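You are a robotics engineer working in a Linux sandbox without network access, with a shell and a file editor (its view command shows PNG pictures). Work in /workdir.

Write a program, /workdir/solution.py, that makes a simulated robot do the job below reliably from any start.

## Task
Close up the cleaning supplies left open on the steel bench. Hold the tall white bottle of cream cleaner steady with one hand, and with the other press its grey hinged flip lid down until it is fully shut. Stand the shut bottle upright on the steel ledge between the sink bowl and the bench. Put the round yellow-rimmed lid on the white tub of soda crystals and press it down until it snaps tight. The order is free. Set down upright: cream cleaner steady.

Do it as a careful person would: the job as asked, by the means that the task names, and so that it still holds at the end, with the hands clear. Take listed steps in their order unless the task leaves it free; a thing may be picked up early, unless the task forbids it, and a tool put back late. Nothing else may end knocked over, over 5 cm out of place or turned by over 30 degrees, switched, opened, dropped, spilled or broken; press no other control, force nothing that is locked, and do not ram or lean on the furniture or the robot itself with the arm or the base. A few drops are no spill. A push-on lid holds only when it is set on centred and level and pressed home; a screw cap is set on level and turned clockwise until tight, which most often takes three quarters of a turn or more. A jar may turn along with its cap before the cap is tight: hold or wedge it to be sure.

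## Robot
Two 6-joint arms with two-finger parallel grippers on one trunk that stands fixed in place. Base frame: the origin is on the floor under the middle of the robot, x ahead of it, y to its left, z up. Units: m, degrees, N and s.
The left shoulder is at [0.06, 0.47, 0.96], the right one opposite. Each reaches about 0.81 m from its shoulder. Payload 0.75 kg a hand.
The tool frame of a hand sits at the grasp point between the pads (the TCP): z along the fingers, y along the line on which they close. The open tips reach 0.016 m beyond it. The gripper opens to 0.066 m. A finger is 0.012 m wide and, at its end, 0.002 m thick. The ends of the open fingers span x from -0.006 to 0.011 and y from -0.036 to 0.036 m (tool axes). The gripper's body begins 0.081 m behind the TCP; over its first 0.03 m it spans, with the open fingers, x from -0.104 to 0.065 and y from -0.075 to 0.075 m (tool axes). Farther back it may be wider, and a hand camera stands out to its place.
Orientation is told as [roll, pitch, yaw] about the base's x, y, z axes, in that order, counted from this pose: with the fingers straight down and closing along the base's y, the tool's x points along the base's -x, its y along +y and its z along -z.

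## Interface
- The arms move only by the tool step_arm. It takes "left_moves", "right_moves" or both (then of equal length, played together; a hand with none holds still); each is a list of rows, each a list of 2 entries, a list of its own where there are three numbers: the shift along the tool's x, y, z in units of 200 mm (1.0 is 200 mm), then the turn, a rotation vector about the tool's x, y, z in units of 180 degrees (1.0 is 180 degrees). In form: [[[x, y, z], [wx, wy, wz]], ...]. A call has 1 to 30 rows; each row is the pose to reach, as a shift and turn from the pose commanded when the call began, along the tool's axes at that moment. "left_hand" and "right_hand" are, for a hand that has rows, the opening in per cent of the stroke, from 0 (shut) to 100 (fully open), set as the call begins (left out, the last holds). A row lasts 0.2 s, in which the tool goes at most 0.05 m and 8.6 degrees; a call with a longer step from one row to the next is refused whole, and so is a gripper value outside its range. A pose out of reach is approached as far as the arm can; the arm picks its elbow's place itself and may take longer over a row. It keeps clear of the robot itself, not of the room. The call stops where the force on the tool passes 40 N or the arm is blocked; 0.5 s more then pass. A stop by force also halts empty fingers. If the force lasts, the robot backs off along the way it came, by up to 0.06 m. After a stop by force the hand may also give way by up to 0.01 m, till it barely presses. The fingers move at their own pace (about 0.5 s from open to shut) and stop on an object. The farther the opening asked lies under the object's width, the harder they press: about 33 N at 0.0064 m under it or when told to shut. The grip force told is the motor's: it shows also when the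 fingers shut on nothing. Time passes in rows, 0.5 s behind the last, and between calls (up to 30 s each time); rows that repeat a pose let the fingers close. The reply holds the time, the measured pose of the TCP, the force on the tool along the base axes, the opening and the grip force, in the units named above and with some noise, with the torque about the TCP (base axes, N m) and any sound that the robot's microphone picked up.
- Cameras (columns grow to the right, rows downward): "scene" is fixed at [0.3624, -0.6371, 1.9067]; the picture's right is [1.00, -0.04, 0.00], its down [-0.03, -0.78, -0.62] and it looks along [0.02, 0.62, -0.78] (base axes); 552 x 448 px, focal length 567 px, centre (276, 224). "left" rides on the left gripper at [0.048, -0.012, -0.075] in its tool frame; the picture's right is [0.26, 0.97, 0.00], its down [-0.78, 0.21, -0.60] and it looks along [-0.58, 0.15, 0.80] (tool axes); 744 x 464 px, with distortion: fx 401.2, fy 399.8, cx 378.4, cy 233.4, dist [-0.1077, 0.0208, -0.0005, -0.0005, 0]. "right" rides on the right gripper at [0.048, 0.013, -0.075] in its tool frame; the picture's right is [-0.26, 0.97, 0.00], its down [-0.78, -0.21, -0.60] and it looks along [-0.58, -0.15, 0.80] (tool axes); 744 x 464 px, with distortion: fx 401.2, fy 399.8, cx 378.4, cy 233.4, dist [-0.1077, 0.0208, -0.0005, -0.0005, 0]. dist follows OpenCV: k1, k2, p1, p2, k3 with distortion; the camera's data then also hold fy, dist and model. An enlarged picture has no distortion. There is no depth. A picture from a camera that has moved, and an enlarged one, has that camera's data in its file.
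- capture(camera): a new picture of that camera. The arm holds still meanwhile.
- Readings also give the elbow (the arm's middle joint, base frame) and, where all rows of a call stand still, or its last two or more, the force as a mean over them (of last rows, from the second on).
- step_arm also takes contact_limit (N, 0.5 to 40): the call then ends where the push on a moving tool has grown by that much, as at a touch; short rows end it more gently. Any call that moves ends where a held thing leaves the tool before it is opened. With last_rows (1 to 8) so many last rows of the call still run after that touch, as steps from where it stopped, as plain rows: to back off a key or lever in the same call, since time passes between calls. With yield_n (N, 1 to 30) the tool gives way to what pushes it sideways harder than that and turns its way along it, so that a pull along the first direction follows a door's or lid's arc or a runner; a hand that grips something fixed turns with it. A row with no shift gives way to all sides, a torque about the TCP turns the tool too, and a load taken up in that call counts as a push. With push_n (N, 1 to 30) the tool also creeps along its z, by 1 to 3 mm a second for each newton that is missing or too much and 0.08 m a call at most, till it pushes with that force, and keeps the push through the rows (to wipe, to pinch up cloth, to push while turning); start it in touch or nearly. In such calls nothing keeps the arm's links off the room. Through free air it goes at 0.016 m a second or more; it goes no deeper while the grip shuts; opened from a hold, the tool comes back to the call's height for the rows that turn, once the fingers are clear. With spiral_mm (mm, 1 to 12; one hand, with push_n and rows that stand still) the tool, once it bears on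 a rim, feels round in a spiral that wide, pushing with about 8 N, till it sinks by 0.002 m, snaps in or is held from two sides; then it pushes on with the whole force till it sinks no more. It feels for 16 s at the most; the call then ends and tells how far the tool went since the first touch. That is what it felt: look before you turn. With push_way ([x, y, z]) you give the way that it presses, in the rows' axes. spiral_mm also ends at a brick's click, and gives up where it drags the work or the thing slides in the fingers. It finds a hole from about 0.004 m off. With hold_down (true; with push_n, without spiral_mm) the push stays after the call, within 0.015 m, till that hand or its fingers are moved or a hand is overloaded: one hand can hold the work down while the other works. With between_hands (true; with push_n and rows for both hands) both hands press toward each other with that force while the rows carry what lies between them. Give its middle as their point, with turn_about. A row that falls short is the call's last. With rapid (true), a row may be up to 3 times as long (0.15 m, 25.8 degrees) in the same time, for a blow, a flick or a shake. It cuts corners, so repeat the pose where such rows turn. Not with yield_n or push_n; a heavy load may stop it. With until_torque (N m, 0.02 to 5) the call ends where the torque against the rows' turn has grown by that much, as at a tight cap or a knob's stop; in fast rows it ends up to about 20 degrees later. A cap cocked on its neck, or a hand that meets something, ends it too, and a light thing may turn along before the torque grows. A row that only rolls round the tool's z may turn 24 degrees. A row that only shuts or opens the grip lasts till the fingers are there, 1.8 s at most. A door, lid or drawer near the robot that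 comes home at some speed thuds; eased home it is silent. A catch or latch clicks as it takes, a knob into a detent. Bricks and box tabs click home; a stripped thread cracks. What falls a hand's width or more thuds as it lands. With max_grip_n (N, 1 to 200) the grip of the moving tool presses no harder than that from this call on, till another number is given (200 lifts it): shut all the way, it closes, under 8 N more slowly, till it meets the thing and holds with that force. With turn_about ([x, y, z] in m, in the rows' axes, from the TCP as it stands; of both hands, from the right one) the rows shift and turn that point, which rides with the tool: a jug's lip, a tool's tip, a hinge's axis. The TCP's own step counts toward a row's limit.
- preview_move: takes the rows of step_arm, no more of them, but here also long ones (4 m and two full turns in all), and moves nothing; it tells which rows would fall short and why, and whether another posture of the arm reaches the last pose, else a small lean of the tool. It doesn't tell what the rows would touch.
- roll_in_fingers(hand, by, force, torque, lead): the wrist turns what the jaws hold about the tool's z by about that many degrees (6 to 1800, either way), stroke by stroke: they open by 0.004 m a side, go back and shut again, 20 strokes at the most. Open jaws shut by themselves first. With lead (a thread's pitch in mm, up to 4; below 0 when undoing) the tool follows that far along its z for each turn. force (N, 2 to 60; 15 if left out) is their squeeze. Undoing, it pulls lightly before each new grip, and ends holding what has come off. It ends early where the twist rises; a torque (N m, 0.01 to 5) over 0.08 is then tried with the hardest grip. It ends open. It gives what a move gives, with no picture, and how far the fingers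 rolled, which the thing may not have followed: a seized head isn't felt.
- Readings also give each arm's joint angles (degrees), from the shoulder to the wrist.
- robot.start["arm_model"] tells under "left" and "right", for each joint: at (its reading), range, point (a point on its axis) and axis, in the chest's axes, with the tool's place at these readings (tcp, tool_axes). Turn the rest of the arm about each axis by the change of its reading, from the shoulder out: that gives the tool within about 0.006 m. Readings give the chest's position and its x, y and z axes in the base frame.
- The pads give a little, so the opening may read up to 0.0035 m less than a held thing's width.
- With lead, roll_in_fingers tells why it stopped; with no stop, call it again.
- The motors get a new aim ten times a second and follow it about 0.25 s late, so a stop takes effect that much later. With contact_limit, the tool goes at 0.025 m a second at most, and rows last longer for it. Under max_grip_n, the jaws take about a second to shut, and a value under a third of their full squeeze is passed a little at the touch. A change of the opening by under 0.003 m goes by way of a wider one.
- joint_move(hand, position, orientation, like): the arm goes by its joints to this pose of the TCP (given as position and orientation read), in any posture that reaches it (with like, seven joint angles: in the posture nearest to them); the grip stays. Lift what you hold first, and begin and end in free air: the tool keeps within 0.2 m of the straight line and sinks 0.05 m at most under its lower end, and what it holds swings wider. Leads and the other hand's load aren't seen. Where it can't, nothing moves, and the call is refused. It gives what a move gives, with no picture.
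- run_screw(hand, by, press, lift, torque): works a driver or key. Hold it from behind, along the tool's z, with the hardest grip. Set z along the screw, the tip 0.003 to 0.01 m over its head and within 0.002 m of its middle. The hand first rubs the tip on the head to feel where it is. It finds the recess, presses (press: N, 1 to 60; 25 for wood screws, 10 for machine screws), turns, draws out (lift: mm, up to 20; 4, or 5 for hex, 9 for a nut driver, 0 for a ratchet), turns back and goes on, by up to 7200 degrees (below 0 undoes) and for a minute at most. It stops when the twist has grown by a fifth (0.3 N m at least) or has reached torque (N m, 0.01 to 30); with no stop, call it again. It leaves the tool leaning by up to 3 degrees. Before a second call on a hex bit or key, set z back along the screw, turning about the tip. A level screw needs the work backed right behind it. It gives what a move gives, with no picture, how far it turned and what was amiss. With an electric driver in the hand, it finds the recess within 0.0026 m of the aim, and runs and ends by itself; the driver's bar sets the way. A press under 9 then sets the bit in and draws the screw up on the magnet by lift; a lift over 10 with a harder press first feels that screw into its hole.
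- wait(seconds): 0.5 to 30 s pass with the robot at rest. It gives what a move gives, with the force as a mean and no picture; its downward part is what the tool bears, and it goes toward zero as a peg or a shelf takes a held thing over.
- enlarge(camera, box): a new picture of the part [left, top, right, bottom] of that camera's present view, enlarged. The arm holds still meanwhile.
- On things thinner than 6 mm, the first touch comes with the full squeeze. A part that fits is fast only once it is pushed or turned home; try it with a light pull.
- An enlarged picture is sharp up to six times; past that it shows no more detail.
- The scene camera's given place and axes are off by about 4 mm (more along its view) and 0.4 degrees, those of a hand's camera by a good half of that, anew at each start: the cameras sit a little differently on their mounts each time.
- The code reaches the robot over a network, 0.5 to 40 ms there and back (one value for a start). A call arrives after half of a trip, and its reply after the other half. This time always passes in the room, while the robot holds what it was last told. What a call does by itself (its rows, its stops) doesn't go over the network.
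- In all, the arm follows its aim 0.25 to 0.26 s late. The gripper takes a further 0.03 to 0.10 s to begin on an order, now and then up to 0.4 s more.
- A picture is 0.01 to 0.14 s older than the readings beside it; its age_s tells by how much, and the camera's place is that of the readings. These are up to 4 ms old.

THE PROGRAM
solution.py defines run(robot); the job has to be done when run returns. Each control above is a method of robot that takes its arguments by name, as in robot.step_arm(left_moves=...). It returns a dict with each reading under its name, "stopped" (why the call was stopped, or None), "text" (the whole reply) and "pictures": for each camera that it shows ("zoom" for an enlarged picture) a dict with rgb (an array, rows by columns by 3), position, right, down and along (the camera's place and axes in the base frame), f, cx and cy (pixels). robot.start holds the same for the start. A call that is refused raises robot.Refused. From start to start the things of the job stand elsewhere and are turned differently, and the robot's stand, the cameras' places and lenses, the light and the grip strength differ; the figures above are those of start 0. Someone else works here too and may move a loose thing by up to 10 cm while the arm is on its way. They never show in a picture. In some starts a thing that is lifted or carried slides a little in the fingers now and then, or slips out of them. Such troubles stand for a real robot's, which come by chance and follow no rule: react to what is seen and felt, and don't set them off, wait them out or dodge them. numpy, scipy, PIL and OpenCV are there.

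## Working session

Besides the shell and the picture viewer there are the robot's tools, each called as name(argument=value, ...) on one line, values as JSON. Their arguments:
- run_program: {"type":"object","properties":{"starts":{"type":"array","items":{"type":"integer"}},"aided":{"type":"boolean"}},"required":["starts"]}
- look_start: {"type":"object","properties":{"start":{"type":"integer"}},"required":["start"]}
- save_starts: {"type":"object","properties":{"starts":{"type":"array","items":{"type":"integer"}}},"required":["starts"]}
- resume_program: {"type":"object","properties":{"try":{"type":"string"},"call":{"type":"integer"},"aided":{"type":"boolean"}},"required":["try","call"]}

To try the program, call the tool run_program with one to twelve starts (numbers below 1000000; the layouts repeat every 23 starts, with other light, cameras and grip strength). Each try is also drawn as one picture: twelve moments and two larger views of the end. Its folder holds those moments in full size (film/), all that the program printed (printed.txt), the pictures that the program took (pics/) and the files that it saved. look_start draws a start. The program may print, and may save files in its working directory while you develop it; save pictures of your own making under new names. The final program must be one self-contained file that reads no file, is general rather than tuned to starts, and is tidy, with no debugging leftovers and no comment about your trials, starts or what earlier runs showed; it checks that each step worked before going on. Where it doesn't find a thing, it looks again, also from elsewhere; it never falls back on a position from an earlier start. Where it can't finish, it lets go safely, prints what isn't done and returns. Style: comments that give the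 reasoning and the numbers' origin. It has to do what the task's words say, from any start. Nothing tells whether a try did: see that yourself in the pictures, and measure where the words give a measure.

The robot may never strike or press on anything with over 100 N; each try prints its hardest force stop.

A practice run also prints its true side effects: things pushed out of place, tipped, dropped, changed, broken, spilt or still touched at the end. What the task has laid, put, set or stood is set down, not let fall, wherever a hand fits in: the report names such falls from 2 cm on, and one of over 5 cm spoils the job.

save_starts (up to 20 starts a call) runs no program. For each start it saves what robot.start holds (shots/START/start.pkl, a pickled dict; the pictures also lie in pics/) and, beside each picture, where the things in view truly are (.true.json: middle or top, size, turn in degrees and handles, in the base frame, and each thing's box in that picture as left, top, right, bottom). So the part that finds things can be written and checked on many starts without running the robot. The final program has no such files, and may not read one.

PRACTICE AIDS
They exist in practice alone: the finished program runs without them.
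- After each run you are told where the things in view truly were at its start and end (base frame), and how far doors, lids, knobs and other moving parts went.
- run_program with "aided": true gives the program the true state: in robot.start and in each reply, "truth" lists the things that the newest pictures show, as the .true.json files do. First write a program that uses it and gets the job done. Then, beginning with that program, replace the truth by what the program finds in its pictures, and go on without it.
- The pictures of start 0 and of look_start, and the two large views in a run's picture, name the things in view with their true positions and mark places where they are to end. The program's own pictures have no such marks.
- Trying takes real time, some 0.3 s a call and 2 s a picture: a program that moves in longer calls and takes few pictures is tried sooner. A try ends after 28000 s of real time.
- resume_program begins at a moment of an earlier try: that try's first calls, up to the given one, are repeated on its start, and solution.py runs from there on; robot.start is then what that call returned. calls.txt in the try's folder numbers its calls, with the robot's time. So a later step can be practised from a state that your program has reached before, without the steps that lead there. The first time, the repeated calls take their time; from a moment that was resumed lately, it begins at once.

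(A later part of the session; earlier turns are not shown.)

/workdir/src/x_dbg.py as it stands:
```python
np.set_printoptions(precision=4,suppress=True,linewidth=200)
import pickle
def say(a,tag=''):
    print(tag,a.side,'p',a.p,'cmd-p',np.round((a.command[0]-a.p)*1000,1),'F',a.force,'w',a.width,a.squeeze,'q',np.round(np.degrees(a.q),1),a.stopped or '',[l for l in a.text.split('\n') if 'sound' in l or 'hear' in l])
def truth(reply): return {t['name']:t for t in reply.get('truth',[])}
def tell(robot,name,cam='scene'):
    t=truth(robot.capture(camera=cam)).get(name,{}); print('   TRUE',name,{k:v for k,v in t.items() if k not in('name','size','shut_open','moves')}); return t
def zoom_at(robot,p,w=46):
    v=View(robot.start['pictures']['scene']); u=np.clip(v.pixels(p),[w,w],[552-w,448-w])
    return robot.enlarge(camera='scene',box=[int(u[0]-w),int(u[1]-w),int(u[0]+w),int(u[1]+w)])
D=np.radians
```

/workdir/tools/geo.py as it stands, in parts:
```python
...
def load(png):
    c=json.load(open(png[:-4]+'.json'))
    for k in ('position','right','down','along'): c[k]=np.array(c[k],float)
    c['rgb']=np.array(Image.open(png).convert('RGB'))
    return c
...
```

```bash
cd /workdir && ls -la . src tools && cat build.sh && cat src/a_head.py src/b_arm.py
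```

```text
.:
total 76
drwxr-xr-x 10 agent agent  4096 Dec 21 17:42 .
drwxr-xr-x 22 root  root   4096 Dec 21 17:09 ..
drwxr-xr-x  2 agent agent  4096 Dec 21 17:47 __pycache__
-rwxr-xr-x  1 agent agent   215 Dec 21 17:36 build.sh
-rw-r--r--  1 agent agent  3554 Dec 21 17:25 explib.py
drwxr-xr-x  2 agent agent  4096 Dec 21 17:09 pics
drwxr-xr-x 16 agent agent  4096 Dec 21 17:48 runs
drwxr-xr-x 42 agent agent  4096 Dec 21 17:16 shots
-rw-r--r--  1 agent agent 20987 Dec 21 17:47 solution.py
drwxr-xr-x  2 agent agent  4096 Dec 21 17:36 src
drwxr-xr-x  3 agent agent  4096 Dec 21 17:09 start0
drwxr-xr-x  2 agent agent  4096 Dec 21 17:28 tools
drwxr-xr-x  2 agent agent  4096 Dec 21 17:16 view

src:
total 40
drwxr-xr-x  2 agent agent 4096 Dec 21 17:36 .
drwxr-xr-x 10 agent agent 4096 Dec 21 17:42 ..
-rw-r--r--  1 agent agent  967 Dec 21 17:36 a_head.py
-rw-r--r--  1 agent agent 9206 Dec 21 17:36 b_arm.py
-rw-r--r--  1 agent agent 4989 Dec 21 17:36 c_view.py
-rw-r--r--  1 agent agent 3845 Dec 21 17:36 d_lid.py
-rw-r--r--  1 agent agent  800 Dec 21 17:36 x_dbg.py

tools:
total 28
drwxr-xr-x  2 agent agent 4096 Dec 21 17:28 .
drwxr-xr-x 10 agent agent 4096 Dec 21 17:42 ..
-rw-r--r--  1 agent agent 3472 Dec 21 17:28 fingerfit.py
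-rw-r--r--  1 agent agent 1891 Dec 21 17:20 geo.py
-rw-r--r--  1 agent agent 2816 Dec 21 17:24 lid0.py
-rw-r--r--  1 agent agent  733 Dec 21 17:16 list.py
-rw-r--r--  1 agent agent  593 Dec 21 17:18 mont.py
#!/bin/bash
# build.sh [body]  -> solution.py
cd /workdir
if [ -n "$1" ]; then cat src/[a-w]_*.py src/x_dbg.py $1 > solution.py; else cat src/[a-w]_*.py src/z_*.py > solution.py; fi
python -m py_compile solution.py
import cv2
import numpy as np
from scipy import ndimage
from scipy.optimize import least_squares
from scipy.spatial.transform import Rotation

UP = np.array([0.0, 0.0, 1.0])


class Trouble(Exception):
    """A step could not be done; the text says which and why."""


def unit(v):
    v = np.asarray(v, float)
    return v / np.linalg.norm(v, axis=-1, keepdims=True)


def turn(vector):
    return Rotation.from_rotvec(vector).as_matrix()


def turn_of(matrix):
    return Rotation.from_matrix(matrix).as_rotvec()


def heading(angle):
    return np.array([np.cos(angle), np.sin(angle), 0.0])


def bearing(v):
    return float(np.arctan2(v[1], v[0]))


def wrap(angle):
    return (angle + np.pi) % (2 * np.pi) - np.pi


def levelled(normal):
    """The least turn that takes the base's z onto this normal."""
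    axis = np.cross(UP, normal)
    size = np.linalg.norm(axis)
    return turn(axis / size * np.arctan2(size, normal[2])) if size > 1e-9 else np.eye(3)


# ---------------------------------------------------------------- arms

# Link lengths as robot.start["arm_model"] gives them; they reproduce the readings to 0.3 mm.
SHOULDER = {"left": np.array([0.06, 0.47, 0.96]), "right": np.array([0.06, -0.47, 0.96])}
UPPER_ARM = np.array([0.05955, 0.0, 0.3])
FOREARM = 0.3
HAND = 0.1997
FLANGE_TO_TOOL = np.array([[0.0, 0.0, 1.0], [0.0, 1.0, 0.0], [-1.0, 0.0, 0.0]])
FINGERS_DOWN = np.diag([-1.0, 1.0, -1.0])
JOINT_RANGE = np.radians([[-170, 170], [-100, 67], [5, 175], [-170, 170], [-101, 122], [-170, 170]])
TIP = 0.016                                         # fingertips beyond the TCP
STROKE = 0.066

# Friction keeps each joint short of its command: by this much after a move in the positive and
# in the negative sense (measured; the shoulder lags most when it lifts). Each arm refines these.
LAG = np.radians([[0.2, 0.2, 0.25, 0.2, 0.2, 0.2], [-0.2, -1.6, -0.75, -0.2, -0.3, -0.2]])


def tool_axes(azimuth, dip, roll=0.0):
    """Fingers along the azimuth and `dip` below level; with no roll the camera is underneath."""
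    return (turn([0, 0, azimuth]) @ turn([0, dip - np.pi / 2, 0]) @ FINGERS_DOWN
            @ turn([0, 0, roll]))


def forward(side, q):
    upper = turn([0, 0, q[0]]) @ turn([0, q[1], 0])
    fore = upper @ turn([0, q[2] - np.pi / 2, 0])
    flange = fore @ turn([q[3], 0, 0]) @ turn([0, q[4], 0]) @ turn([q[5], 0, 0])
    tcp = SHOULDER[side] + upper @ UPPER_ARM + FOREARM * fore[:, 0] + HAND * flange[:, 0]
    return tcp, flange @ FLANGE_TO_TOOL


def inverse(side, p, axes, like=np.zeros(6)):
    """Elbow-up joint angles with the wrist posture nearest to `like`; None if out of reach."""
    flange = axes @ FLANGE_TO_TOOL.T
    wrist = p - HAND * flange[:, 0] - SHOULDER[side]
    span, upper = np.linalg.norm(wrist), np.linalg.norm(UPPER_ARM)
    if not 0.05 < span < upper + FOREARM:
        return None
    rise = np.arcsin(wrist[2] / span)
    at_shoulder = np.arccos((upper ** 2 + span ** 2 - FOREARM ** 2) / (2 * upper * span))
    at_wrist = np.arccos((FOREARM ** 2 + span ** 2 - upper ** 2) / (2 * FOREARM * span))
    q0 = bearing(wrist)
    q1 = np.arctan2(UPPER_ARM[2], UPPER_ARM[0]) - rise - at_shoulder
    q2 = at_wrist - rise - q1 + np.pi / 2
    m = (turn([0, 0, q0]) @ turn([0, q1 + q2 - np.pi / 2, 0])).T @ flange
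    q3, q4, q5 = np.arctan2(m[1, 0], -m[2, 0]), np.arccos(min(m[0, 0], 1)), np.arctan2(m[0, 1], m[0, 2])
    postures = (np.array([q0, q1, q2, q3, q4, q5]),
                np.array([q0, q1, q2, wrap(q3 + np.pi), -q4, wrap(q5 + np.pi)]))
    return min(postures, key=lambda q: np.abs(q - like).sum())


def between(a, b, share):
    return a[0] + share * (b[0] - a[0]), a[1] @ turn(share * turn_of(a[1].T @ b[1]))


def gap(a, b):
    return np.linalg.norm(b[0] - a[0]), np.linalg.norm(turn_of(a[1].T @ b[1]))


class Arm:
    """One arm: its readings, the pose last commanded, and moves that allow for joint friction."""

    def __init__(self, robot, side):
        self.robot, self.side = robot, side
        self.lag = LAG.copy()
        self.lead = np.zeros(6)                     # how far the command is ahead of each joint
        self.mount = np.zeros(3)                    # camera's shift on its mount, tool axes
        self.read(robot.start)
        self.command = self.pose

    def read(self, reply):
        side = self.side
        self.p = np.array(reply[side + "_position"])
        self.axes = Rotation.from_euler("xyz", reply[side + "_orientation"], degrees=True).as_matrix() @ FINGERS_DOWN
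        self.pose = (self.p, self.axes)
        self.force = np.array(reply[side + "_contact_force"])
        self.width = reply[side + "_grip_width"]
        self.squeeze = reply[side + "_grip_force"]
        self.stopped, self.text = reply["stopped"], reply["text"]
        told = np.radians(np.delete(reply[side + "_joint angles"], 2))
        if side == "left":                          # its yaw and roll joints are mirrored
            told *= [-1, 1, 1, -1, 1, -1]
        # The pose is told more finely than the joint angles are.
        q = inverse(side, self.p, self.axes, told)
        self.q = q if q is not None and np.abs(q - told).max() < 0.01 else told

    def reaches(self, p, axes):
        q = inverse(self.side, p, axes, self.q)
        return q is not None and bool(np.all((q > JOINT_RANGE[:, 0]) & (q < JOINT_RANGE[:, 1])))

    def plan(self, poses, speed):
        """Commands, one a row, that take the tool along straight lines through these poses."""
        way = [self.pose] + list(poses)
        rows = [max(d / (0.2 * speed), a / min(0.11, 1.2 * speed), 1e-6)
                for d, a in map(gap, way[:-1], way[1:])]
        marks = np.r_[0, np.cumsum(rows)]
        count = int(np.ceil(marks[-1])) + (2 if marks[-1] > 2 else 0)
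        steps = np.minimum(1, np.minimum(np.arange(1, count + 1), np.arange(count, 0, -1)) / 3)
        commands, q, lead, moved = [], self.q, self.lead.copy(), np.zeros(6)
        for mark in np.cumsum(steps) / steps.sum() * marks[-1]:
            k = min(np.searchsorted(marks, mark) - 1, len(rows) - 1)
            q_next = inverse(self.side, *between(way[k], way[k + 1], (mark - marks[k]) / rows[k]), q)
            if q_next is None:
                raise Trouble(f"the {self.side} arm cannot reach {np.round(way[k + 1][0], 3)}")
            change = wrap(q_next - q)
            moved = np.where(moved * change > 0, moved + change, change)
            lead = np.where(moved > 4e-4, self.lag[0], np.where(moved < -4e-4, self.lag[1], lead))
            q = q_next
            commands.append(forward(self.side, q + lead))
        return commands, q, lead, moved

    def send(self, commands, opening=None, **options):
        """Plays commanded poses. Returns False if the robot stopped the move."""
        poses = []
        for pose in commands:
            last = poses[-1] if poses else self.command
            d, a = gap(last, pose)
            parts = int(max(d / 0.048, a / 0.145)) + 1
            poses += [between(last, pose, (k + 1) / parts) for k in range(parts)]
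        if opening is not None:
            options[self.side + "_hand"] = float(np.clip(100 * opening / STROKE, 0, 100))
        calls = (len(poses) + 29) // 30
        for call in range(calls):
            part = poses[call * len(poses) // calls:(call + 1) * len(poses) // calls]
            p, axes = self.command
            options[self.side + "_moves"] = [[(axes.T @ (to - p) / 0.2).tolist(),
                                              (turn_of(axes.T @ turned) / np.pi).tolist()]
                                             for to, turned in part]
            self.read(self.robot.step_arm(**options))
            if self.stopped:
                self.command, self.lead = self.pose, np.zeros(6)
                return False
            self.command = part[-1]
        return True

    def follow(self, poses, speed=0.15, opening=None, free=True, **options):
        """Moves through poses. In free air, the miss at the end corrects the lag figures."""
        commands, q, self.lead, moved = self.plan(poses, speed)
        before = self.q
        if not self.send(commands, opening, **options):
            return False
        if free:
            miss = np.clip(wrap(q - self.q), -0.015, 0.015)
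            for j in np.flatnonzero(np.abs(moved) > 4e-4):
                sense = int(moved[j] < 0)
                if abs(q[4]) > 0.3 or j not in (3, 5):      # a straight wrist mixes its two rolls
                    self.lag[sense, j] += miss[j]
                    self.lag[1 - sense, j] += 0.4 * miss[j] * (abs(self.q[j] - before[j]) > 0.003)
            self.lag = np.clip(self.lag, LAG - 0.03, LAG + 0.015)
        self.lead = self.lead + wrap(q - self.q)
        return True

    def move(self, p, axes=None, speed=0.15, opening=None, within=None):
        """Goes straight to a pose; with `within` (m), corrects till it is that near."""
        goal = (np.array(p, float), self.axes if axes is None else axes)
        for _ in range(4):
            if not self.follow([goal], speed, opening):
                raise Trouble(f"the {self.side} arm was stopped: {self.stopped}")
            if within is None or np.linalg.norm(goal[0] - self.p) < within:
                break

    def grip(self, opening, rows=2, **options):
        self.send([self.command] * rows, opening, **options)

    def swing(self, p, axes):
        """A move by the joints; after it the commanded pose is known exactly."""
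        angles = Rotation.from_matrix(axes @ FINGERS_DOWN).as_euler("xyz", degrees=True)
        q = np.degrees(inverse(self.side, np.array(p), axes, self.q))
        if self.side == "left":
            q *= [-1, 1, 1, -1, 1, -1]
        self.read(self.robot.joint_move(hand=self.side, position=[float(x) for x in p],
                                        orientation=angles.tolist(), like=np.insert(q, 2, 0).tolist()))
        self.command = (np.array(p, float), axes)
        self.lead = wrap(inverse(self.side, *self.command, self.q) - self.q)

    def look(self):
        view = View(self.robot.capture(camera=self.side)["pictures"][self.side])
        view.eye = view.eye + self.axes @ self.mount
        return view
```

```bash
cd /workdir && cat src/c_view.py src/d_lid.py src/x_dbg.py && cat tools/mont.py tools/geo.py && cat /tmp/body.py
```

```text
# ---------------------------------------------------------------- pictures

class View:
    """A picture with its camera: from points to pixels and from pixels to rays."""

    def __init__(self, picture):
        self.rgb = np.asarray(picture["rgb"], np.float32)
        self.eye = np.array(picture["position"], float)
        self.axes = np.array([picture["right"], picture["down"], picture["along"]], float).T
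        self.focal = np.array([picture["f"], picture.get("fy") or picture["f"]], float)
        self.centre = np.array([picture["cx"], picture["cy"]], float) - 0.5
        dist = picture.get("dist")
        self.dist = np.zeros(5) if dist is None else np.array(dist, float)
        self.size = np.array(self.rgb.shape[1::-1])

    def bend(self, xy):
        k1, k2, p1, p2, k3 = self.dist
        x, y = xy[..., 0], xy[..., 1]
        r2 = np.minimum(x * x + y * y, 3.0)
        scale = 1 + r2 * (k1 + r2 * (k2 + r2 * k3))
        return np.stack([x * scale + 2 * p1 * x * y + p2 * (r2 + 2 * x * x),
                         y * scale + p1 * (r2 + 2 * y * y) + 2 * p2 * x * y], -1)

    def pixels(self, points):
        local = (np.asarray(points) - self.eye) @ self.axes
        return self.bend(local[..., :2] / np.maximum(local[..., 2:], 1e-3)) * self.focal + self.centre

    def rays(self, pixels):
        bent = (np.asarray(pixels, float) - self.centre) / self.focal
        xy = bent.copy()
        for _ in range(12 if self.dist.any() else 0):
            xy += bent - self.bend(xy)
        return np.concatenate([xy, np.ones_like(xy[..., :1])], -1) @ self.axes.T

    def on_plane(self, pixels, point, normal=UP):
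        rays = self.rays(pixels)
        return self.eye + rays * (((point - self.eye) @ normal) / (rays @ normal))[..., None]

    def inside(self, pixels, margin=1):
        return np.all((pixels >= margin) & (pixels <= self.size - 1 - margin), -1)


def sample(image, pixels):
    """The image's values at pixels given as an array of any shape."""
    flat = np.asarray(pixels, np.float32).reshape(-1, 2)
    count = len(flat)
    flat = np.concatenate([flat, np.zeros((-count % 256, 2), np.float32)]).reshape(-1, 256, 2)
    values = cv2.remap(image, flat[..., 0], flat[..., 1], cv2.INTER_LINEAR, borderMode=cv2.BORDER_REPLICATE)
    return values.reshape(-1, *image.shape[2:])[:count].reshape(pixels.shape[:-1] + image.shape[2:])


def ring(centre, radius, angles, normal=UP):
    axes = levelled(normal)
    spokes = np.cos(angles)[:, None] * axes[:, 0] + np.sin(angles)[:, None] * axes[:, 1]
    return centre + np.multiply.outer(radius, spokes)


# The three edges that outline an open finger's end in its own camera, for the finger on +y
# (tool axes, m; fitted to the hand pictures): the tip, the far inner edge, the near outer edge.
FINGER_EDGES = np.array([[[-0.0015, 0.0330, 0.0161], [0.0081, 0.0330, 0.0161]],
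                         [[-0.0015, 0.0330, 0.0161], [-0.0142, 0.0365, -0.0199]],
                         [[0.0081, 0.0359, 0.0161], [0.0124, 0.0443, -0.0045]]])


def mount_shift(view, p, axes):
    """Where the camera truly sits on its hand, from the outline of the open fingers.

    Returns the shift from its told place (tool axes), or None if the fingers don't stand out."""
    edges = np.concatenate([FINGER_EDGES, FINGER_EDGES * [1, -1, 1]])
    shares = np.linspace(0.12, 0.88, 14)[:, None]
    points = edges[:, None, 0] + shares * (edges[:, 1] - edges[:, 0])[:, None]
    light = cv2.GaussianBlur(np.log(view.rgb.mean(2) + 8), (0, 0), 0.8)

    def seen(points, shift):
        return view.pixels(p + (points - shift) @ axes.T)

    pixels = seen(points, 0)
    along = unit(pixels[:, -1] - pixels[:, 0])
    out = np.stack([-along[:, 1], along[:, 0]], 1)
    middles = np.repeat(seen(np.array([[0.002, 0.037, 0.003], [0.002, -0.037, 0.003]]), 0), 3, 0)
    out = (out * np.sign(np.sum(out * (pixels[:, 7] - middles), 1))[:, None])[:, None]
    # The mounts are off by about 2 mm: search three times that.
    grid = np.mgrid[-6:6.1:0.5, -5:5.1:0.5, -8:8.1:2].reshape(3, -1).T / 1000
    pixels = seen(points[:, ::2], grid[:, None, None])
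    step = sample(light, pixels + 2 * out) - sample(light, pixels - 2 * out)
    shift = grid[np.argmax(np.clip(step, -0.1, 0.25).sum((1, 2)))]
    offsets = np.arange(-4, 4.01, 0.25)
    for _ in range(2):
        pixels = seen(points, shift)
        across = sample(view.rgb.mean(2), pixels[:, :, None] + offsets[:, None] * out[:, None])
        slope = ndimage.gaussian_filter1d(across, 3, axis=2, order=1)
        found = pixels + offsets[slope.argmax(2)][..., None] * out
        good = slope.max(2) > 0.7
        if good[:3].sum() < 20 or good[3:].sum() < 20:
            return None
        fit = least_squares(lambda mm: np.r_[np.sum((seen(points, mm / 1000) - found) * out, 2)[good], 0.3 * mm],
                            shift * 1000, loss="cauchy", f_scale=0.7)
        shift = fit.x / 1000
    return shift if np.median(np.abs(fit.fun[:-3])) < 0.6 else None


# ---------------------------------------------------------------- the tub's lid in pictures

LID_RADIUS = 0.059
BAND_RADII = (0.0494, 0.0430)                       # the label's blue band, outside and inside


def lid_colours(view):
    red, green, blue = np.moveaxis(view.rgb, 2, 0)
    yellow = (red > 1.7 * blue + 15) & (green > 1.35 * blue + 10) & (red > 0.95 * green) & (green > 0.55 * red)
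    navy = (blue > 1.4 * red + 10) & (blue > 1.15 * green)
    return yellow, navy


def band_edges(view, centre, normal, reach):
    """Pixels on the outer and the inner edge of the blue band, near where a pose puts them."""
    angles = np.linspace(0, 2 * np.pi, 120, endpoint=False)
    edges = []
    for radius, outward in zip(BAND_RADII, (1, -1)):
        pixels = view.pixels(ring(centre, radius + outward * np.linspace(-reach, reach, 31), angles, normal))
        colour = sample(view.rgb, pixels)
        dark, bright = colour[:4].mean(0), colour[-4:].mean(0)
        good = (view.inside(pixels).all(0) & (dark[:, 2] > 1.15 * dark[:, 0] + 5)
                & (bright[:, 0] > 1.4 * dark[:, 0] + 15))
        rise = np.maximum(bright[:, 0] - dark[:, 0], 1)
        at = np.clip(np.sum(np.clip((bright[:, 0] - colour[..., 0]) / rise, 0, 1), 0) - 0.5, 0, 29.99)
        k, spoke = at.astype(int), np.arange(len(angles))
        edge = pixels[k, spoke] + (at - k)[:, None] * (pixels[k + 1, spoke] - pixels[k, spoke])
        edges.append(edge[good])
    return edges


def fit_rings(view, edges, radii, centre, normal, spread, noise):
    """The pose of concentric circles from edge pixels; `spread` (rad) is the doubt in `normal`."""
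    rays = view.rays(np.concatenate(edges))
    radius = np.concatenate([np.full(len(e), r) for e, r in zip(edges, radii)])
    axes = levelled(normal)

    def pose(x):
        return centre + x[:3] / 1000, unit(normal + (x[3] * axes[:, 0] + x[4] * axes[:, 1]) / 100)

    def misfit(x):
        middle, n = pose(x)
        spokes = view.eye + rays * (((middle - view.eye) @ n) / (rays @ n))[:, None] - middle
        return np.r_[(np.linalg.norm(spokes, axis=1) - radius) / noise, x[3:] / 100 / spread]

    fit = least_squares(misfit, np.zeros(5), loss="soft_l1")
    return (*pose(fit.x), np.abs(fit.fun[:-2]) * noise)


def find_lid(view, height, normal=UP, spread=0.1):
    """Middle and normal of the lid's label, or None. `height` is only a first guess at its z."""
    yellow, navy = lid_colours(view)
    border = navy & ndimage.binary_dilation(yellow, iterations=3)
    groups, count = ndimage.label(ndimage.binary_dilation(border, iterations=3))
    sizes = np.bincount(groups[border], minlength=count + 1)
    best = None
    for group in np.argsort(-sizes)[:3]:
        if sizes[group] < 40:
            break
        pixels = np.argwhere(border & (groups == group))[:, ::-1].astype(float)
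        pixels = pixels[::len(pixels) // 200 + 1]
        flat = view.on_plane(pixels, height * UP)
        a, b, c = np.linalg.lstsq(np.c_[2 * flat[:, :2], np.ones(len(flat))], np.sum(flat[:, :2] ** 2, 1), rcond=None)[0]
        size = np.sqrt(max(c + a * a + b * b, 1e-6)) / BAND_RADII[0]
        if not 0.4 < size < 2.5:
            continue
        centre = view.eye + (np.array([a, b, height]) - view.eye) / size
        centre, tilted, _ = fit_rings(view, [pixels], [BAND_RADII[0] - 0.0005], centre, normal, spread / 4, 0.001)
        for reach in (0.003, 0.0025, 0.0022):
            edges = band_edges(view, centre, tilted, reach)
            if min(map(len, edges)) < 25:
                break
            centre, tilted, miss = fit_rings(view, edges, BAND_RADII, centre, tilted, spread, 0.0002)
        else:
            fitting = int(np.sum(miss < 0.0004))
            if fitting > 60 and (best is None or fitting > best[2]):
                best = (centre, tilted, fitting)
    return best


np.set_printoptions(precision=4,suppress=True,linewidth=200)
import pickle
def say(a,tag=''):
    print(tag,a.side,'p',a.p,'cmd-p',np.round((a.command[0]-a.p)*1000,1),'F',a.force,'w',a.width,a.squeeze,'q',np.round(np.degrees(a.q),1),a.stopped or '',[l for l in a.text.split('\n') if 'sound' in l or 'hear' in l])
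def truth(reply): return {t['name']:t for t in reply.get('truth',[])}
def tell(robot,name,cam='scene'):
    t=truth(robot.capture(camera=cam)).get(name,{}); print('   TRUE',name,{k:v for k,v in t.items() if k not in('name','size','shut_open','moves')}); return t
def zoom_at(robot,p,w=46):
    v=View(robot.start['pictures']['scene']); u=np.clip(v.pixels(p),[w,w],[552-w,448-w])
    return robot.enlarge(camera='scene',box=[int(u[0]-w),int(u[1]-w),int(u[0]+w),int(u[1]+w)])
D=np.radians
import sys
from PIL import Image, ImageDraw
# usage: mont.py out cols scale files...
out,cols,sc=sys.argv[1],int(sys.argv[2]),float(sys.argv[3])
fs=sys.argv[4:]
ims=[Image.open(f).convert('RGB') for f in fs]
w=int(max(i.width for i in ims)*sc);h=int(max(i.height for i in ims)*sc)
rows=(len(ims)+cols-1)//cols
W=Image.new('RGB',(w*cols,h*rows))
d=ImageDraw.Draw(W)
for k,i in enumerate(ims):
    W.paste(i.resize((int(i.width*sc),int(i.height*sc)),Image.LANCZOS),((k%cols)*w,(k//cols)*h))
    d.text(((k%cols)*w+3,(k//cols)*h+3),'/'.join(fs[k].split('/')[-3::2]),fill=(255,255,0))
W.save(out)
import numpy as np, cv2, json, pickle
from PIL import Image
from scipy.spatial.transform import Rotation as Rot
def load(png):
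    c=json.load(open(png[:-4]+'.json'))
    for k in ('position','right','down','along'): c[k]=np.array(c[k],float)
    c['rgb']=np.array(Image.open(png).convert('RGB'))
    return c
def proj(c,P):
    P=np.atleast_2d(P).astype(float)
    d=P-c['position']
    z=d@c['along']; x=d@c['right']/z; y=d@c['down']/z
    if 'dist' in c and c['dist'] is not None:
        k1,k2,p1,p2,k3=c['dist']; r2=x*x+y*y
        s=1+k1*r2+k2*r2*r2+k3*r2**3
        x,y=x*s+2*p1*x*y+p2*(r2+2*x*x), y*s+p1*(r2+2*y*y)+2*p2*x*y
    return np.stack([c['cx']+c['f']*x,c['cy']+c.get('fy',c['f'])*y],1)
def ray(c,uv):
    uv=np.atleast_2d(uv).astype(float)
    x=(uv[:,0]-c['cx'])/c['f']; y=(uv[:,1]-c['cy'])/c.get('fy',c['f'])
    if 'dist' in c and c['dist'] is not None:
        k1,k2,p1,p2,k3=c['dist']; x0,y0=x.copy(),y.copy()
        for _ in range(15):
            r2=x*x+y*y; s=1+k1*r2+k2*r2*r2+k3*r2**3
            x,y=(x0-2*p1*x*y-p2*(r2+2*x*x))/s,(y0-p1*(r2+2*y*y)-2*p2*x*y)/s
    return x[:,None]*c['right']+y[:,None]*c['down']+c['along']
def onz(c,uv,z):
    d=ray(c,uv); return c['position']+d*((z-c['position'][2])/d[:,2])[:,None]
def circle(cen,r,n=72):
    a=np.linspace(0,2*np.pi,n,endpoint=False)
    return np.array(cen)+np.stack([r*np.cos(a),r*np.sin(a),0*a],1)
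def truth(s):
    d={}
    for c in ['scene','left','right']:
        d.update({x['name']:x for x in json.load(open(f'/workdir/shots/{s}/pics/000_{c}.true.json'))['things']})
    return d
def topview(c,z,x0,x1,y0,y1,res=0.001):
    xs=np.arange(x1,x0,-res); ys=np.arange(y1,y0,-res)
    X,Y=np.meshgrid(xs,ys,indexing='ij')
    uv=proj(c,np.stack([X.ravel(),Y.ravel(),np.full(X.size,z)],1)).astype(np.float32)
    return cv2.remap(c['rgb'],uv[:,0].reshape(X.shape),uv[:,1].reshape(X.shape),cv2.INTER_LINEAR)
def run(robot):
    T=truth(robot.start); L=np.array(T['lid']['centre']); edge=L[0]-0.135
    a=Arm(robot,'right')
    az=bearing(L-SHOULDER['right']); u=heading(az)
    a.swing(L-0.08*u+[0,0,0.1],tool_axes(az,D(90)))
    v=a.look(); a.mount=mount_shift(v,a.p,a.axes); print('mount',a.mount)
    c,n,k=find_lid(a.look(),0.895); print(c,n,k)
    def tcp(p): return p-TIP*R[:,2]-0.0033*R[:,0]
    top=np.array([c[0],c[1],0.898])
    if L[0]>0.45:
        R=tool_axes(az,D(80))
        a.move(tcp(top+0.025*UP),R,opening=0.0)
        a.move(tcp(top+0.006*UP),R,speed=0.03,within=0.002)
        a.follow([(tcp(top-0.008*UP),R)],0.02,free=False); say(a,'press')
        for d in (0.05,0.07,0.08,0.09,0.10,0.11,0.12):
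            a.follow([(tcp(top-0.008*UP-[d,0,0]),R)],0.05,free=False); say(a,'drag'); tell(robot,'lid','right')
    else:
        R=tool_axes(0,D(90))
        a.move(tcp(top+[0.075,0,0.03]),R,opening=0.04)
        a.move(tcp(top+[0.075,0,-0.006]),R,speed=0.03,within=0.001); say(a,'behind'); a.look()
        for d in (0.0,0.05,0.07,0.08,0.09,0.10,0.11):
            a.follow([(tcp(top+[0.06-d,0,-0.006]),R)],0.05,free=False); say(a,'push'); tell(robot,'lid','right')
```

View /workdir/start0/pics/000_scene.png

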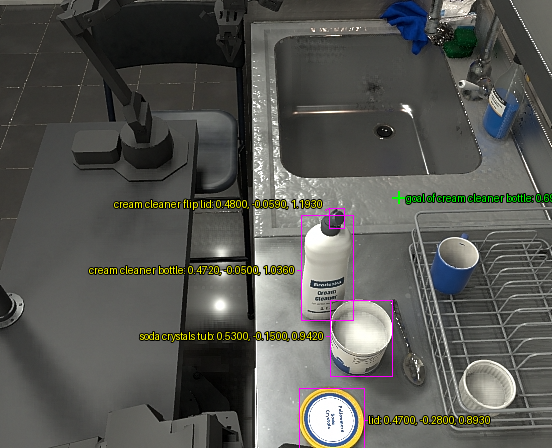

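```bash
cd /workdir && python -c "
import json
d=json.load(open('shots/0/pics/000_scene.true.json'))
print(json.dumps(d)[:4000])
" && cat tools/list.py && python tools/list.py | head -50
```

```text
{"time_s": 0.0, "things": [{"name": "cream cleaner bottle", "centre": [0.472, -0.05, 1.036], "size": [0.083, 0.057, 0.296], "yaw": -175.0, "tilt": 0, "foot_top_z": [0.888, 1.184], "box": [301, 215, 353, 320]}, {"name": "cream cleaner flip lid", "centre": [0.48, -0.059, 1.193], "handles": [[0.475, -0.053, 1.205]], "moves": "turns", "axis": [0.74, 0.68, 0.0], "pivot": [0.482, -0.061, 1.175], "now": 50.0, "shut_open": [0.0, 165.0], "box": [329, 208, 344, 228]}, {"name": "sink ledge", "top": [0.69, 0.245, 0.88], "size": [0.14, 0.54], "yaw": -90.0}, {"name": "soda crystals tub", "centre": [0.53, -0.15, 0.942], "size": [0.11, 0.11, 0.107], "yaw": -90.0, "tilt": 0, "foot_top_z": [0.888, 0.995], "box": [330, 300, 392, 376]}, {"name": "lid", "centre": [0.47, -0.28, 0.893], "size": [0.118, 0.118, 0.01], "yaw": -90.0, "tilt": 0, "foot_top_z": [0.888, 0.897], "box": [299, 388, 364, 448]}, {"name": "teaspoon", "centre": [0.63, -0.585, 0.895], "size": [0.14, 0.029, 0.014], "yaw": -88.0, "tilt": 0, "foot_top_z": [0.888, 0.902], "handles": [[0.629, -0.566, 0.895]]}]}
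import json,pickle,numpy as np,sys
for s in range(40):
    d={}
    for c in ['scene','left','right']:
        t=json.load(open(f'shots/{s}/pics/000_{c}.true.json'))['things']
        d.update({x['name']:x for x in t})
    b=d['cream cleaner bottle'];f=d['cream cleaner flip lid'];tub=d['soda crystals tub'];l=d.get('lid',{});le=d.get('sink ledge',{})
    st=pickle.load(open(f'shots/{s}/start.pkl','rb'))
    ax=f['axis']
    print(s,'B',b['centre'],b['yaw'],'F',f['now'],round(np.degrees(np.arctan2(ax[1],ax[0]))),'T',tub['centre'][:2],'L',l.get('centre'),'LE',le.get('top'),np.round(st['pictures']['scene']['position'],2),st['pictures']['scene']['f'],st['pictures']['scene']['rgb'].shape,st['left_position'],st['right_position'])
0 B [0.472, -0.05, 1.036] -175.0 F 50.0 43 T [0.53, -0.15] L [0.47, -0.28, 0.893] LE [0.69, 0.245, 0.88] [ 0.36 -0.64  1.91] 567.0 (448, 552, 3) [0.3004, 0.4702, 1.1585] [0.3003, -0.4694, 1.1587]
1 B [0.36, 0.032, 1.036] 147.0 F 50.0 5 T [0.389, -0.103] L [0.37, -0.28, 0.893] LE [0.59, 0.245, 0.88] [ 0.23 -0.57  1.89] 531.8 (448, 552, 3) [0.3, 0.4704, 1.1581] [0.3004, -0.4704, 1.1581]
2 B [0.441, 0.019, 1.036] -128.0 F 50.0 90 T [0.349, -0.135] L [0.42, -0.28, 0.893] LE [0.64, 0.245, 0.88] [0.09 0.66 1.76] 447.9 (448, 552, 3) [0.3006, 0.4704, 1.158] [0.3004, -0.4705, 1.1588]
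3 B [0.416, 0.089, 1.036] -179.0 F 50.0 39 T [0.37, -0.062] L [0.37, -0.23, 0.893] LE [0.59, 0.295, 0.88] [ 0.15 -0.47  1.94] 519.8 (448, 552, 3) [0.3, 0.4698, 1.1585] [0.3005, -0.4702, 1.1582]
4 B [0.4, 0.021, 1.036] -22.0 F 50.0 -164 T [0.359, -0.134] L [0.37, -0.28, 0.893] LE [0.59, 0.245, 0.88] [0.26 0.59 1.88] 553.7 (448, 552, 3) [0.3006, 0.4701, 1.1579] [0.3005, -0.4698, 1.1582]
5 B [0.396, 0.068, 1.036] -71.0 F 50.0 147 T [0.413, -0.092] L [0.47, -0.23, 0.893] LE [0.69, 0.295, 0.88] [0.21 0.58 1.91] 508.4 (448, 552, 3) [0.3006, 0.4702, 1.1579] [0.3008, -0.47, 1.1585]
6 B [0.417, -0.013, 1.036] 132.0 F 50.0 -10 T [0.395, -0.143] L [0.42, -0.33, 0.893] LE [0.64, 0.195, 0.88] [ 0.11 -0.39  1.95] 535.8 (448, 552, 3) [0.3005, 0.4696, 1.1581] [0.3006, -0.4701, 1.1582]
7 B [0.485, 0.039, 1.036] 76.0 F 50.0 -66 T [0.512, -0.161] L [0.47, -0.33, 0.893] LE [0.69, 0.195, 0.88] [ 0.17 -0.95  2.03] 615.4 (448, 552, 3) [0.3004, 0.4704, 1.1585] [0.3004, -0.4702, 1.1583]
8 B [0.526, 0.044, 1.036] -58.0 F 50.0 160 T [0.464, -0.12] L [0.47, -0.28, 0.893] LE [0.69, 0.245, 0.88] [0.43 0.71 1.86] 530.9 (448, 552, 3) [0.3006, 0.4697, 1.1577] [0.3003, -0.4702, 1.1581]
9 B [0.401, 0.096, 1.036] 52.0 F 50.0 -89 T [0.411, -0.128] L [0.42, -0.28, 0.893] LE [0.64, 0.245, 0.88] [0.08 0.85 2.07] 615.4 (448, 552, 3) [0.3008, 0.4701, 1.1575] [0.3004, -0.4703, 1.1587]
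10 B [0.488, 0.036, 1.036] -82.0 F 50.0 136 T [0.444, -0.114] L [0.42, -0.28, 0.893] LE [0.64, 0.245, 0.88] [ 0.27 -0.65  1.84] 520.6 (448, 552, 3) [0.3004, 0.4702, 1.1578] [0.3006, -0.4706, 1.1579]
11 B [0.401, 0.042, 1.036] -23.0 F 50.0 -166 T [0.46, -0.155] L [0.47, -0.33, 0.893] LE [0.69, 0.195, 0.88] [0.53 0.63 1.92] 615.4 (448, 552, 3) [0.3004, 0.47, 1.1581] [0.3007, -0.4704, 1.1584]
12 B [0.275, -0.08, 1.036] 152.0 F 50.0 10 T [0.418, -0.121] L [0.37, -0.28, 0.893] LE None [ 0.53 -0.74  1.82] 538.6 (448, 552, 3) [0.3, 0.4706, 1.1584] [0.3008, -0.4701, 1.1585]
13 B [0.419, 0.114, 1.036] 131.0 F 50.0 -12 T [0.372, -0.075] L [0.37, -0.23, 0.893] LE [0.59, 0.295, 0.88] [0.04 0.4  1.92] 546.1 (448, 552, 3) [0.3004, 0.4706, 1.1577] [0.3005, -0.4702, 1.1583]
14 B [0.348, 0.087, 1.036] 91.0 F 50.0 -51 T [0.471, -0.056] L [0.42, -0.28, 0.893] LE [0.64, 0.245, 0.88] [ 0.5  -0.65  1.9 ] 527.5 (448, 552, 3) [0.3002, 0.4695, 1.1588] [0.3008, -0.4697, 1.1583]
15 B [0.389, 0.092, 1.036] -158.0 F 50.0 60 T [0.352, -0.087] L [0.42, -0.23, 0.893] LE [0.64, 0.295, 0.88] [0.17 0.52 1.94] 543.8 (448, 552, 3) [0.3004, 0.4706, 1.1576] [0.3003, -0.4701, 1.1582]
16 B [0.404, 0.059, 1.036] 3.0 F 50.0 -139 T [0.39, -0.053] L [0.37, -0.23, 0.893] LE [0.59, 0.295, 0.88] [ 0.29 -0.68  1.83] 551.3 (448, 552, 3) [0.3007, 0.4705, 1.1578] [0.3005, -0.4701, 1.1585]
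17 B [0.432, -0.069, 1.036] 80.0 F 50.0 -62 T [0.471, -0.201] L [0.47, -0.33, 0.893] LE [0.69, 0.195, 0.88] [-0.01 -0.39  1.87] 589.9 (448, 552, 3) [0.3001, 0.4698, 1.1584] [0.3003, -0.4704, 1.1589]
18 B [0.49, 0.076, 1.036] -2.0 F 50.0 -144 T [0.362, -0.144] L [0.37, -0.28, 0.893] LE [0.59, 0.245, 0.88] [-0.13  0.61  2.14] 615.4 (448, 552, 3) [0.3004, 0.4703, 1.1579] [0.3007, -0.4701, 1.1587]
19 B [0.513, 0.085, 1.036] 54.0 F 50.0 -88 T [0.387, -0.108] L [0.42, -0.28, 0.893] LE [0.64, 0.245, 0.88] [0.3  0.59 1.91] 516.8 (448, 552, 3) [0.3001, 0.4707, 1.1578] [0.3004, -0.4698, 1.1581]
20 B [0.375, -0.027, 1.036] -87.0 F 50.0 131 T [0.48, -0.08] L [0.42, -0.23, 0.893] LE [0.64, 0.295, 0.88] [0.27 0.91 2.12] 615.4 (448, 552, 3) [0.3004, 0.4696, 1.1576] [0.3001, -0.4702, 1.159]
21 B [0.35, -0.001, 1.036] -113.0 F 50.0 104 T [0.422, -0.179] L [0.42, -0.33, 0.893] LE [0.64, 0.195, 0.88] [0.2  0.47 1.95] 532.1 (448, 552, 3) [0.3003, 0.4701, 1.158] [0.3006, -0.4702, 1.1584]
22 B [0.533, 0.014, 1.036] -171.0 F 50.0 47 T [0.393, -0.126] L [0.42, -0.33, 0.893] LE None [ 0.19 -0.46  1.96] 484.9 (448, 552, 3) [0.3002, 0.4702, 1.1583] [0.3008, -0.4703, 1.1584]
23 B [0.472, -0.05, 1.036] -175.0 F 50.0 43 T [0.53, -0.15] L [0.47, -0.28, 0.893] LE [0.69, 0.245, 0.88] [ 0.19 -0.45  1.97] 572.5 (448, 552, 3) [0.3005, 0.4703, 1.1583] [0.3005, -0.4696, 1.1587]
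24 B [0.36, 0.032, 1.036] 147.0 F 50.0 5 T [0.389, -0.103] L [0.37, -0.28, 0.893] LE [0.59, 0.245, 0.88] [ 0.28 -0.63  1.85] 523.0 (448, 552, 3) [0.3001, 0.4703, 1.158] [0.3003, -0.4706, 1.1581]
25 B [0.441, 0.019, 1.036] -128.0 F 50.0 90 T [0.349, -0.135] L [0.42, -0.28, 0.893] LE [0.64, 0.245, 0.88] [ 0.2  -0.62  1.85] 538.5 (448, 552, 3) [0.3006, 0.4705, 1.158] [0.3006, -0.4704, 1.1587]
26 B [0.416, 0.089, 1.036] -179.0 F 50.0 39 T [0.37, -0.062] L [0.37, -0.23, 0.893] LE [0.59, 0.295, 0.88] [-0.11  0.51  1.73] 461.9 (448, 552, 3) [0.3001, 0.4699, 1.1584] [0.3004, -0.47, 1.1582]
27 B [0.4, 0.021, 1.036] -22.0 F 50.0 -164 T [0.359, -0.134] L [0.37, -0.28, 0.893] LE [0.59, 0.245, 0.88] [ 0.32 -0.76  1.72] 501.3 (448, 552, 3) [0.3005, 0.47, 1.1578] [0.3003, -0.4698, 1.1584]
28 B [0.396, 0.068, 1.036] -71.0 F 50.0 147 T [0.413, -0.092] L [0.47, -0.23, 0.893] LE [0.69, 0.295, 0.88] [ 0.42 -0.61  1.95] 593.0 (448, 552, 3) [0.3006, 0.4702, 1.158] [0.3008, -0.4698, 1.1584]
29 B [0.417, -0.013, 1.036] 132.0 F 50.0 -10 T [0.395, -0.143] L [0.42, -0.33, 0.893] LE None [-0.07 -0.52  1.74] 494.1 (448, 552, 3) [0.3003, 0.4697, 1.1581] [0.3005, -0.4699, 1.1581]
30 B [0.485, 0.039, 1.036] 76.0 F 50.0 -66 T [0.512, -0.161] L [0.47, -0.33, 0.893] LE [0.69, 0.195, 0.88] [0.29 0.56 1.94] 587.4 (448, 552, 3) [0.3004, 0.4704, 1.1586] [0.3005, -0.4699, 1.1583]
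31 B [0.526, 0.044, 1.036] -58.0 F 50.0 160 T [0.464, -0.12] L [0.47, -0.28, 0.893] LE [0.69, 0.245, 0.88] [ 0.25 -0.49  1.97] 549.4 (448, 552, 3) [0.3007, 0.4697, 1.1577] [0.3003, -0.4703, 1.1583]
32 B [0.401, 0.096, 1.036] 52.0 F 50.0 -89 T [0.411, -0.128] L [0.42, -0.28, 0.893] LE [0.64, 0.245, 0.88] [ 0.43 -0.59  1.94] 527.7 (448, 552, 3) [0.3006, 0.47, 1.1578] [0.3004, -0.4703, 1.1588]
33 B [0.488, 0.036, 1.036] -82.0 F 50.0 136 T [0.444, -0.114] L [0.42, -0.28, 0.893] LE None [ 0.14 -0.45  1.94] 499.8 (448, 552, 3) [0.3005, 0.4704, 1.1579] [0.3007, -0.4706, 1.1582]
34 B [0.401, 0.042, 1.036] -23.0 F 50.0 -166 T [0.46, -0.155] L [0.47, -0.33, 0.893] LE None [ 0.75 -1.29  2.3 ] 615.4 (448, 552, 3) [0.3005, 0.4701, 1.1583] [0.3007, -0.4704, 1.1584]
35 B [0.275, -0.08, 1.036] 152.0 F 50.0 10 T [0.418, -0.121] L [0.37, -0.28, 0.893] LE [0.59, 0.245, 0.88] [0.4  0.61 1.94] 500.4 (448, 552, 3) [0.3002, 0.4707, 1.1586] [0.3008, -0.47, 1.1586]
36 B [0.419, 0.114, 1.036] 131.0 F 50.0 -12 T [0.372, -0.075] L [0.37, -0.23, 0.893] LE [0.59, 0.295, 0.88] [0.16 0.49 1.93] 500.6 (448, 552, 3) [0.3004, 0.4705, 1.1576] [0.3004, -0.4702, 1.1584]
37 B [0.348, 0.087, 1.036] 91.0 F 50.0 -51 T [0.471, -0.056] L [0.42, -0.28, 0.893] LE [0.64, 0.245, 0.88] [ 0.5  -0.74  1.81] 512.5 (448, 552, 3) [0.3003, 0.4697, 1.1586] [0.3008, -0.47, 1.1582]
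38 B [0.389, 0.092, 1.036] -158.0 F 50.0 60 T [0.352, -0.087] L [0.42, -0.23, 0.893] LE [0.64, 0.295, 0.88] [0.18 0.74 1.75] 516.7 (448, 552, 3) [0.3003, 0.4705, 1.1577] [0.3003, -0.4702, 1.1583]
39 B [0.404, 0.059, 1.036] 3.0 F 50.0 -139 T [0.39, -0.053] L [0.37, -0.23, 0.893] LE [0.59, 0.295, 0.88] [ 0.17 -0.54  1.91] 560.2 (448, 552, 3) [0.3005, 0.4702, 1.1576] [0.3004, -0.4703, 1.1585]
```

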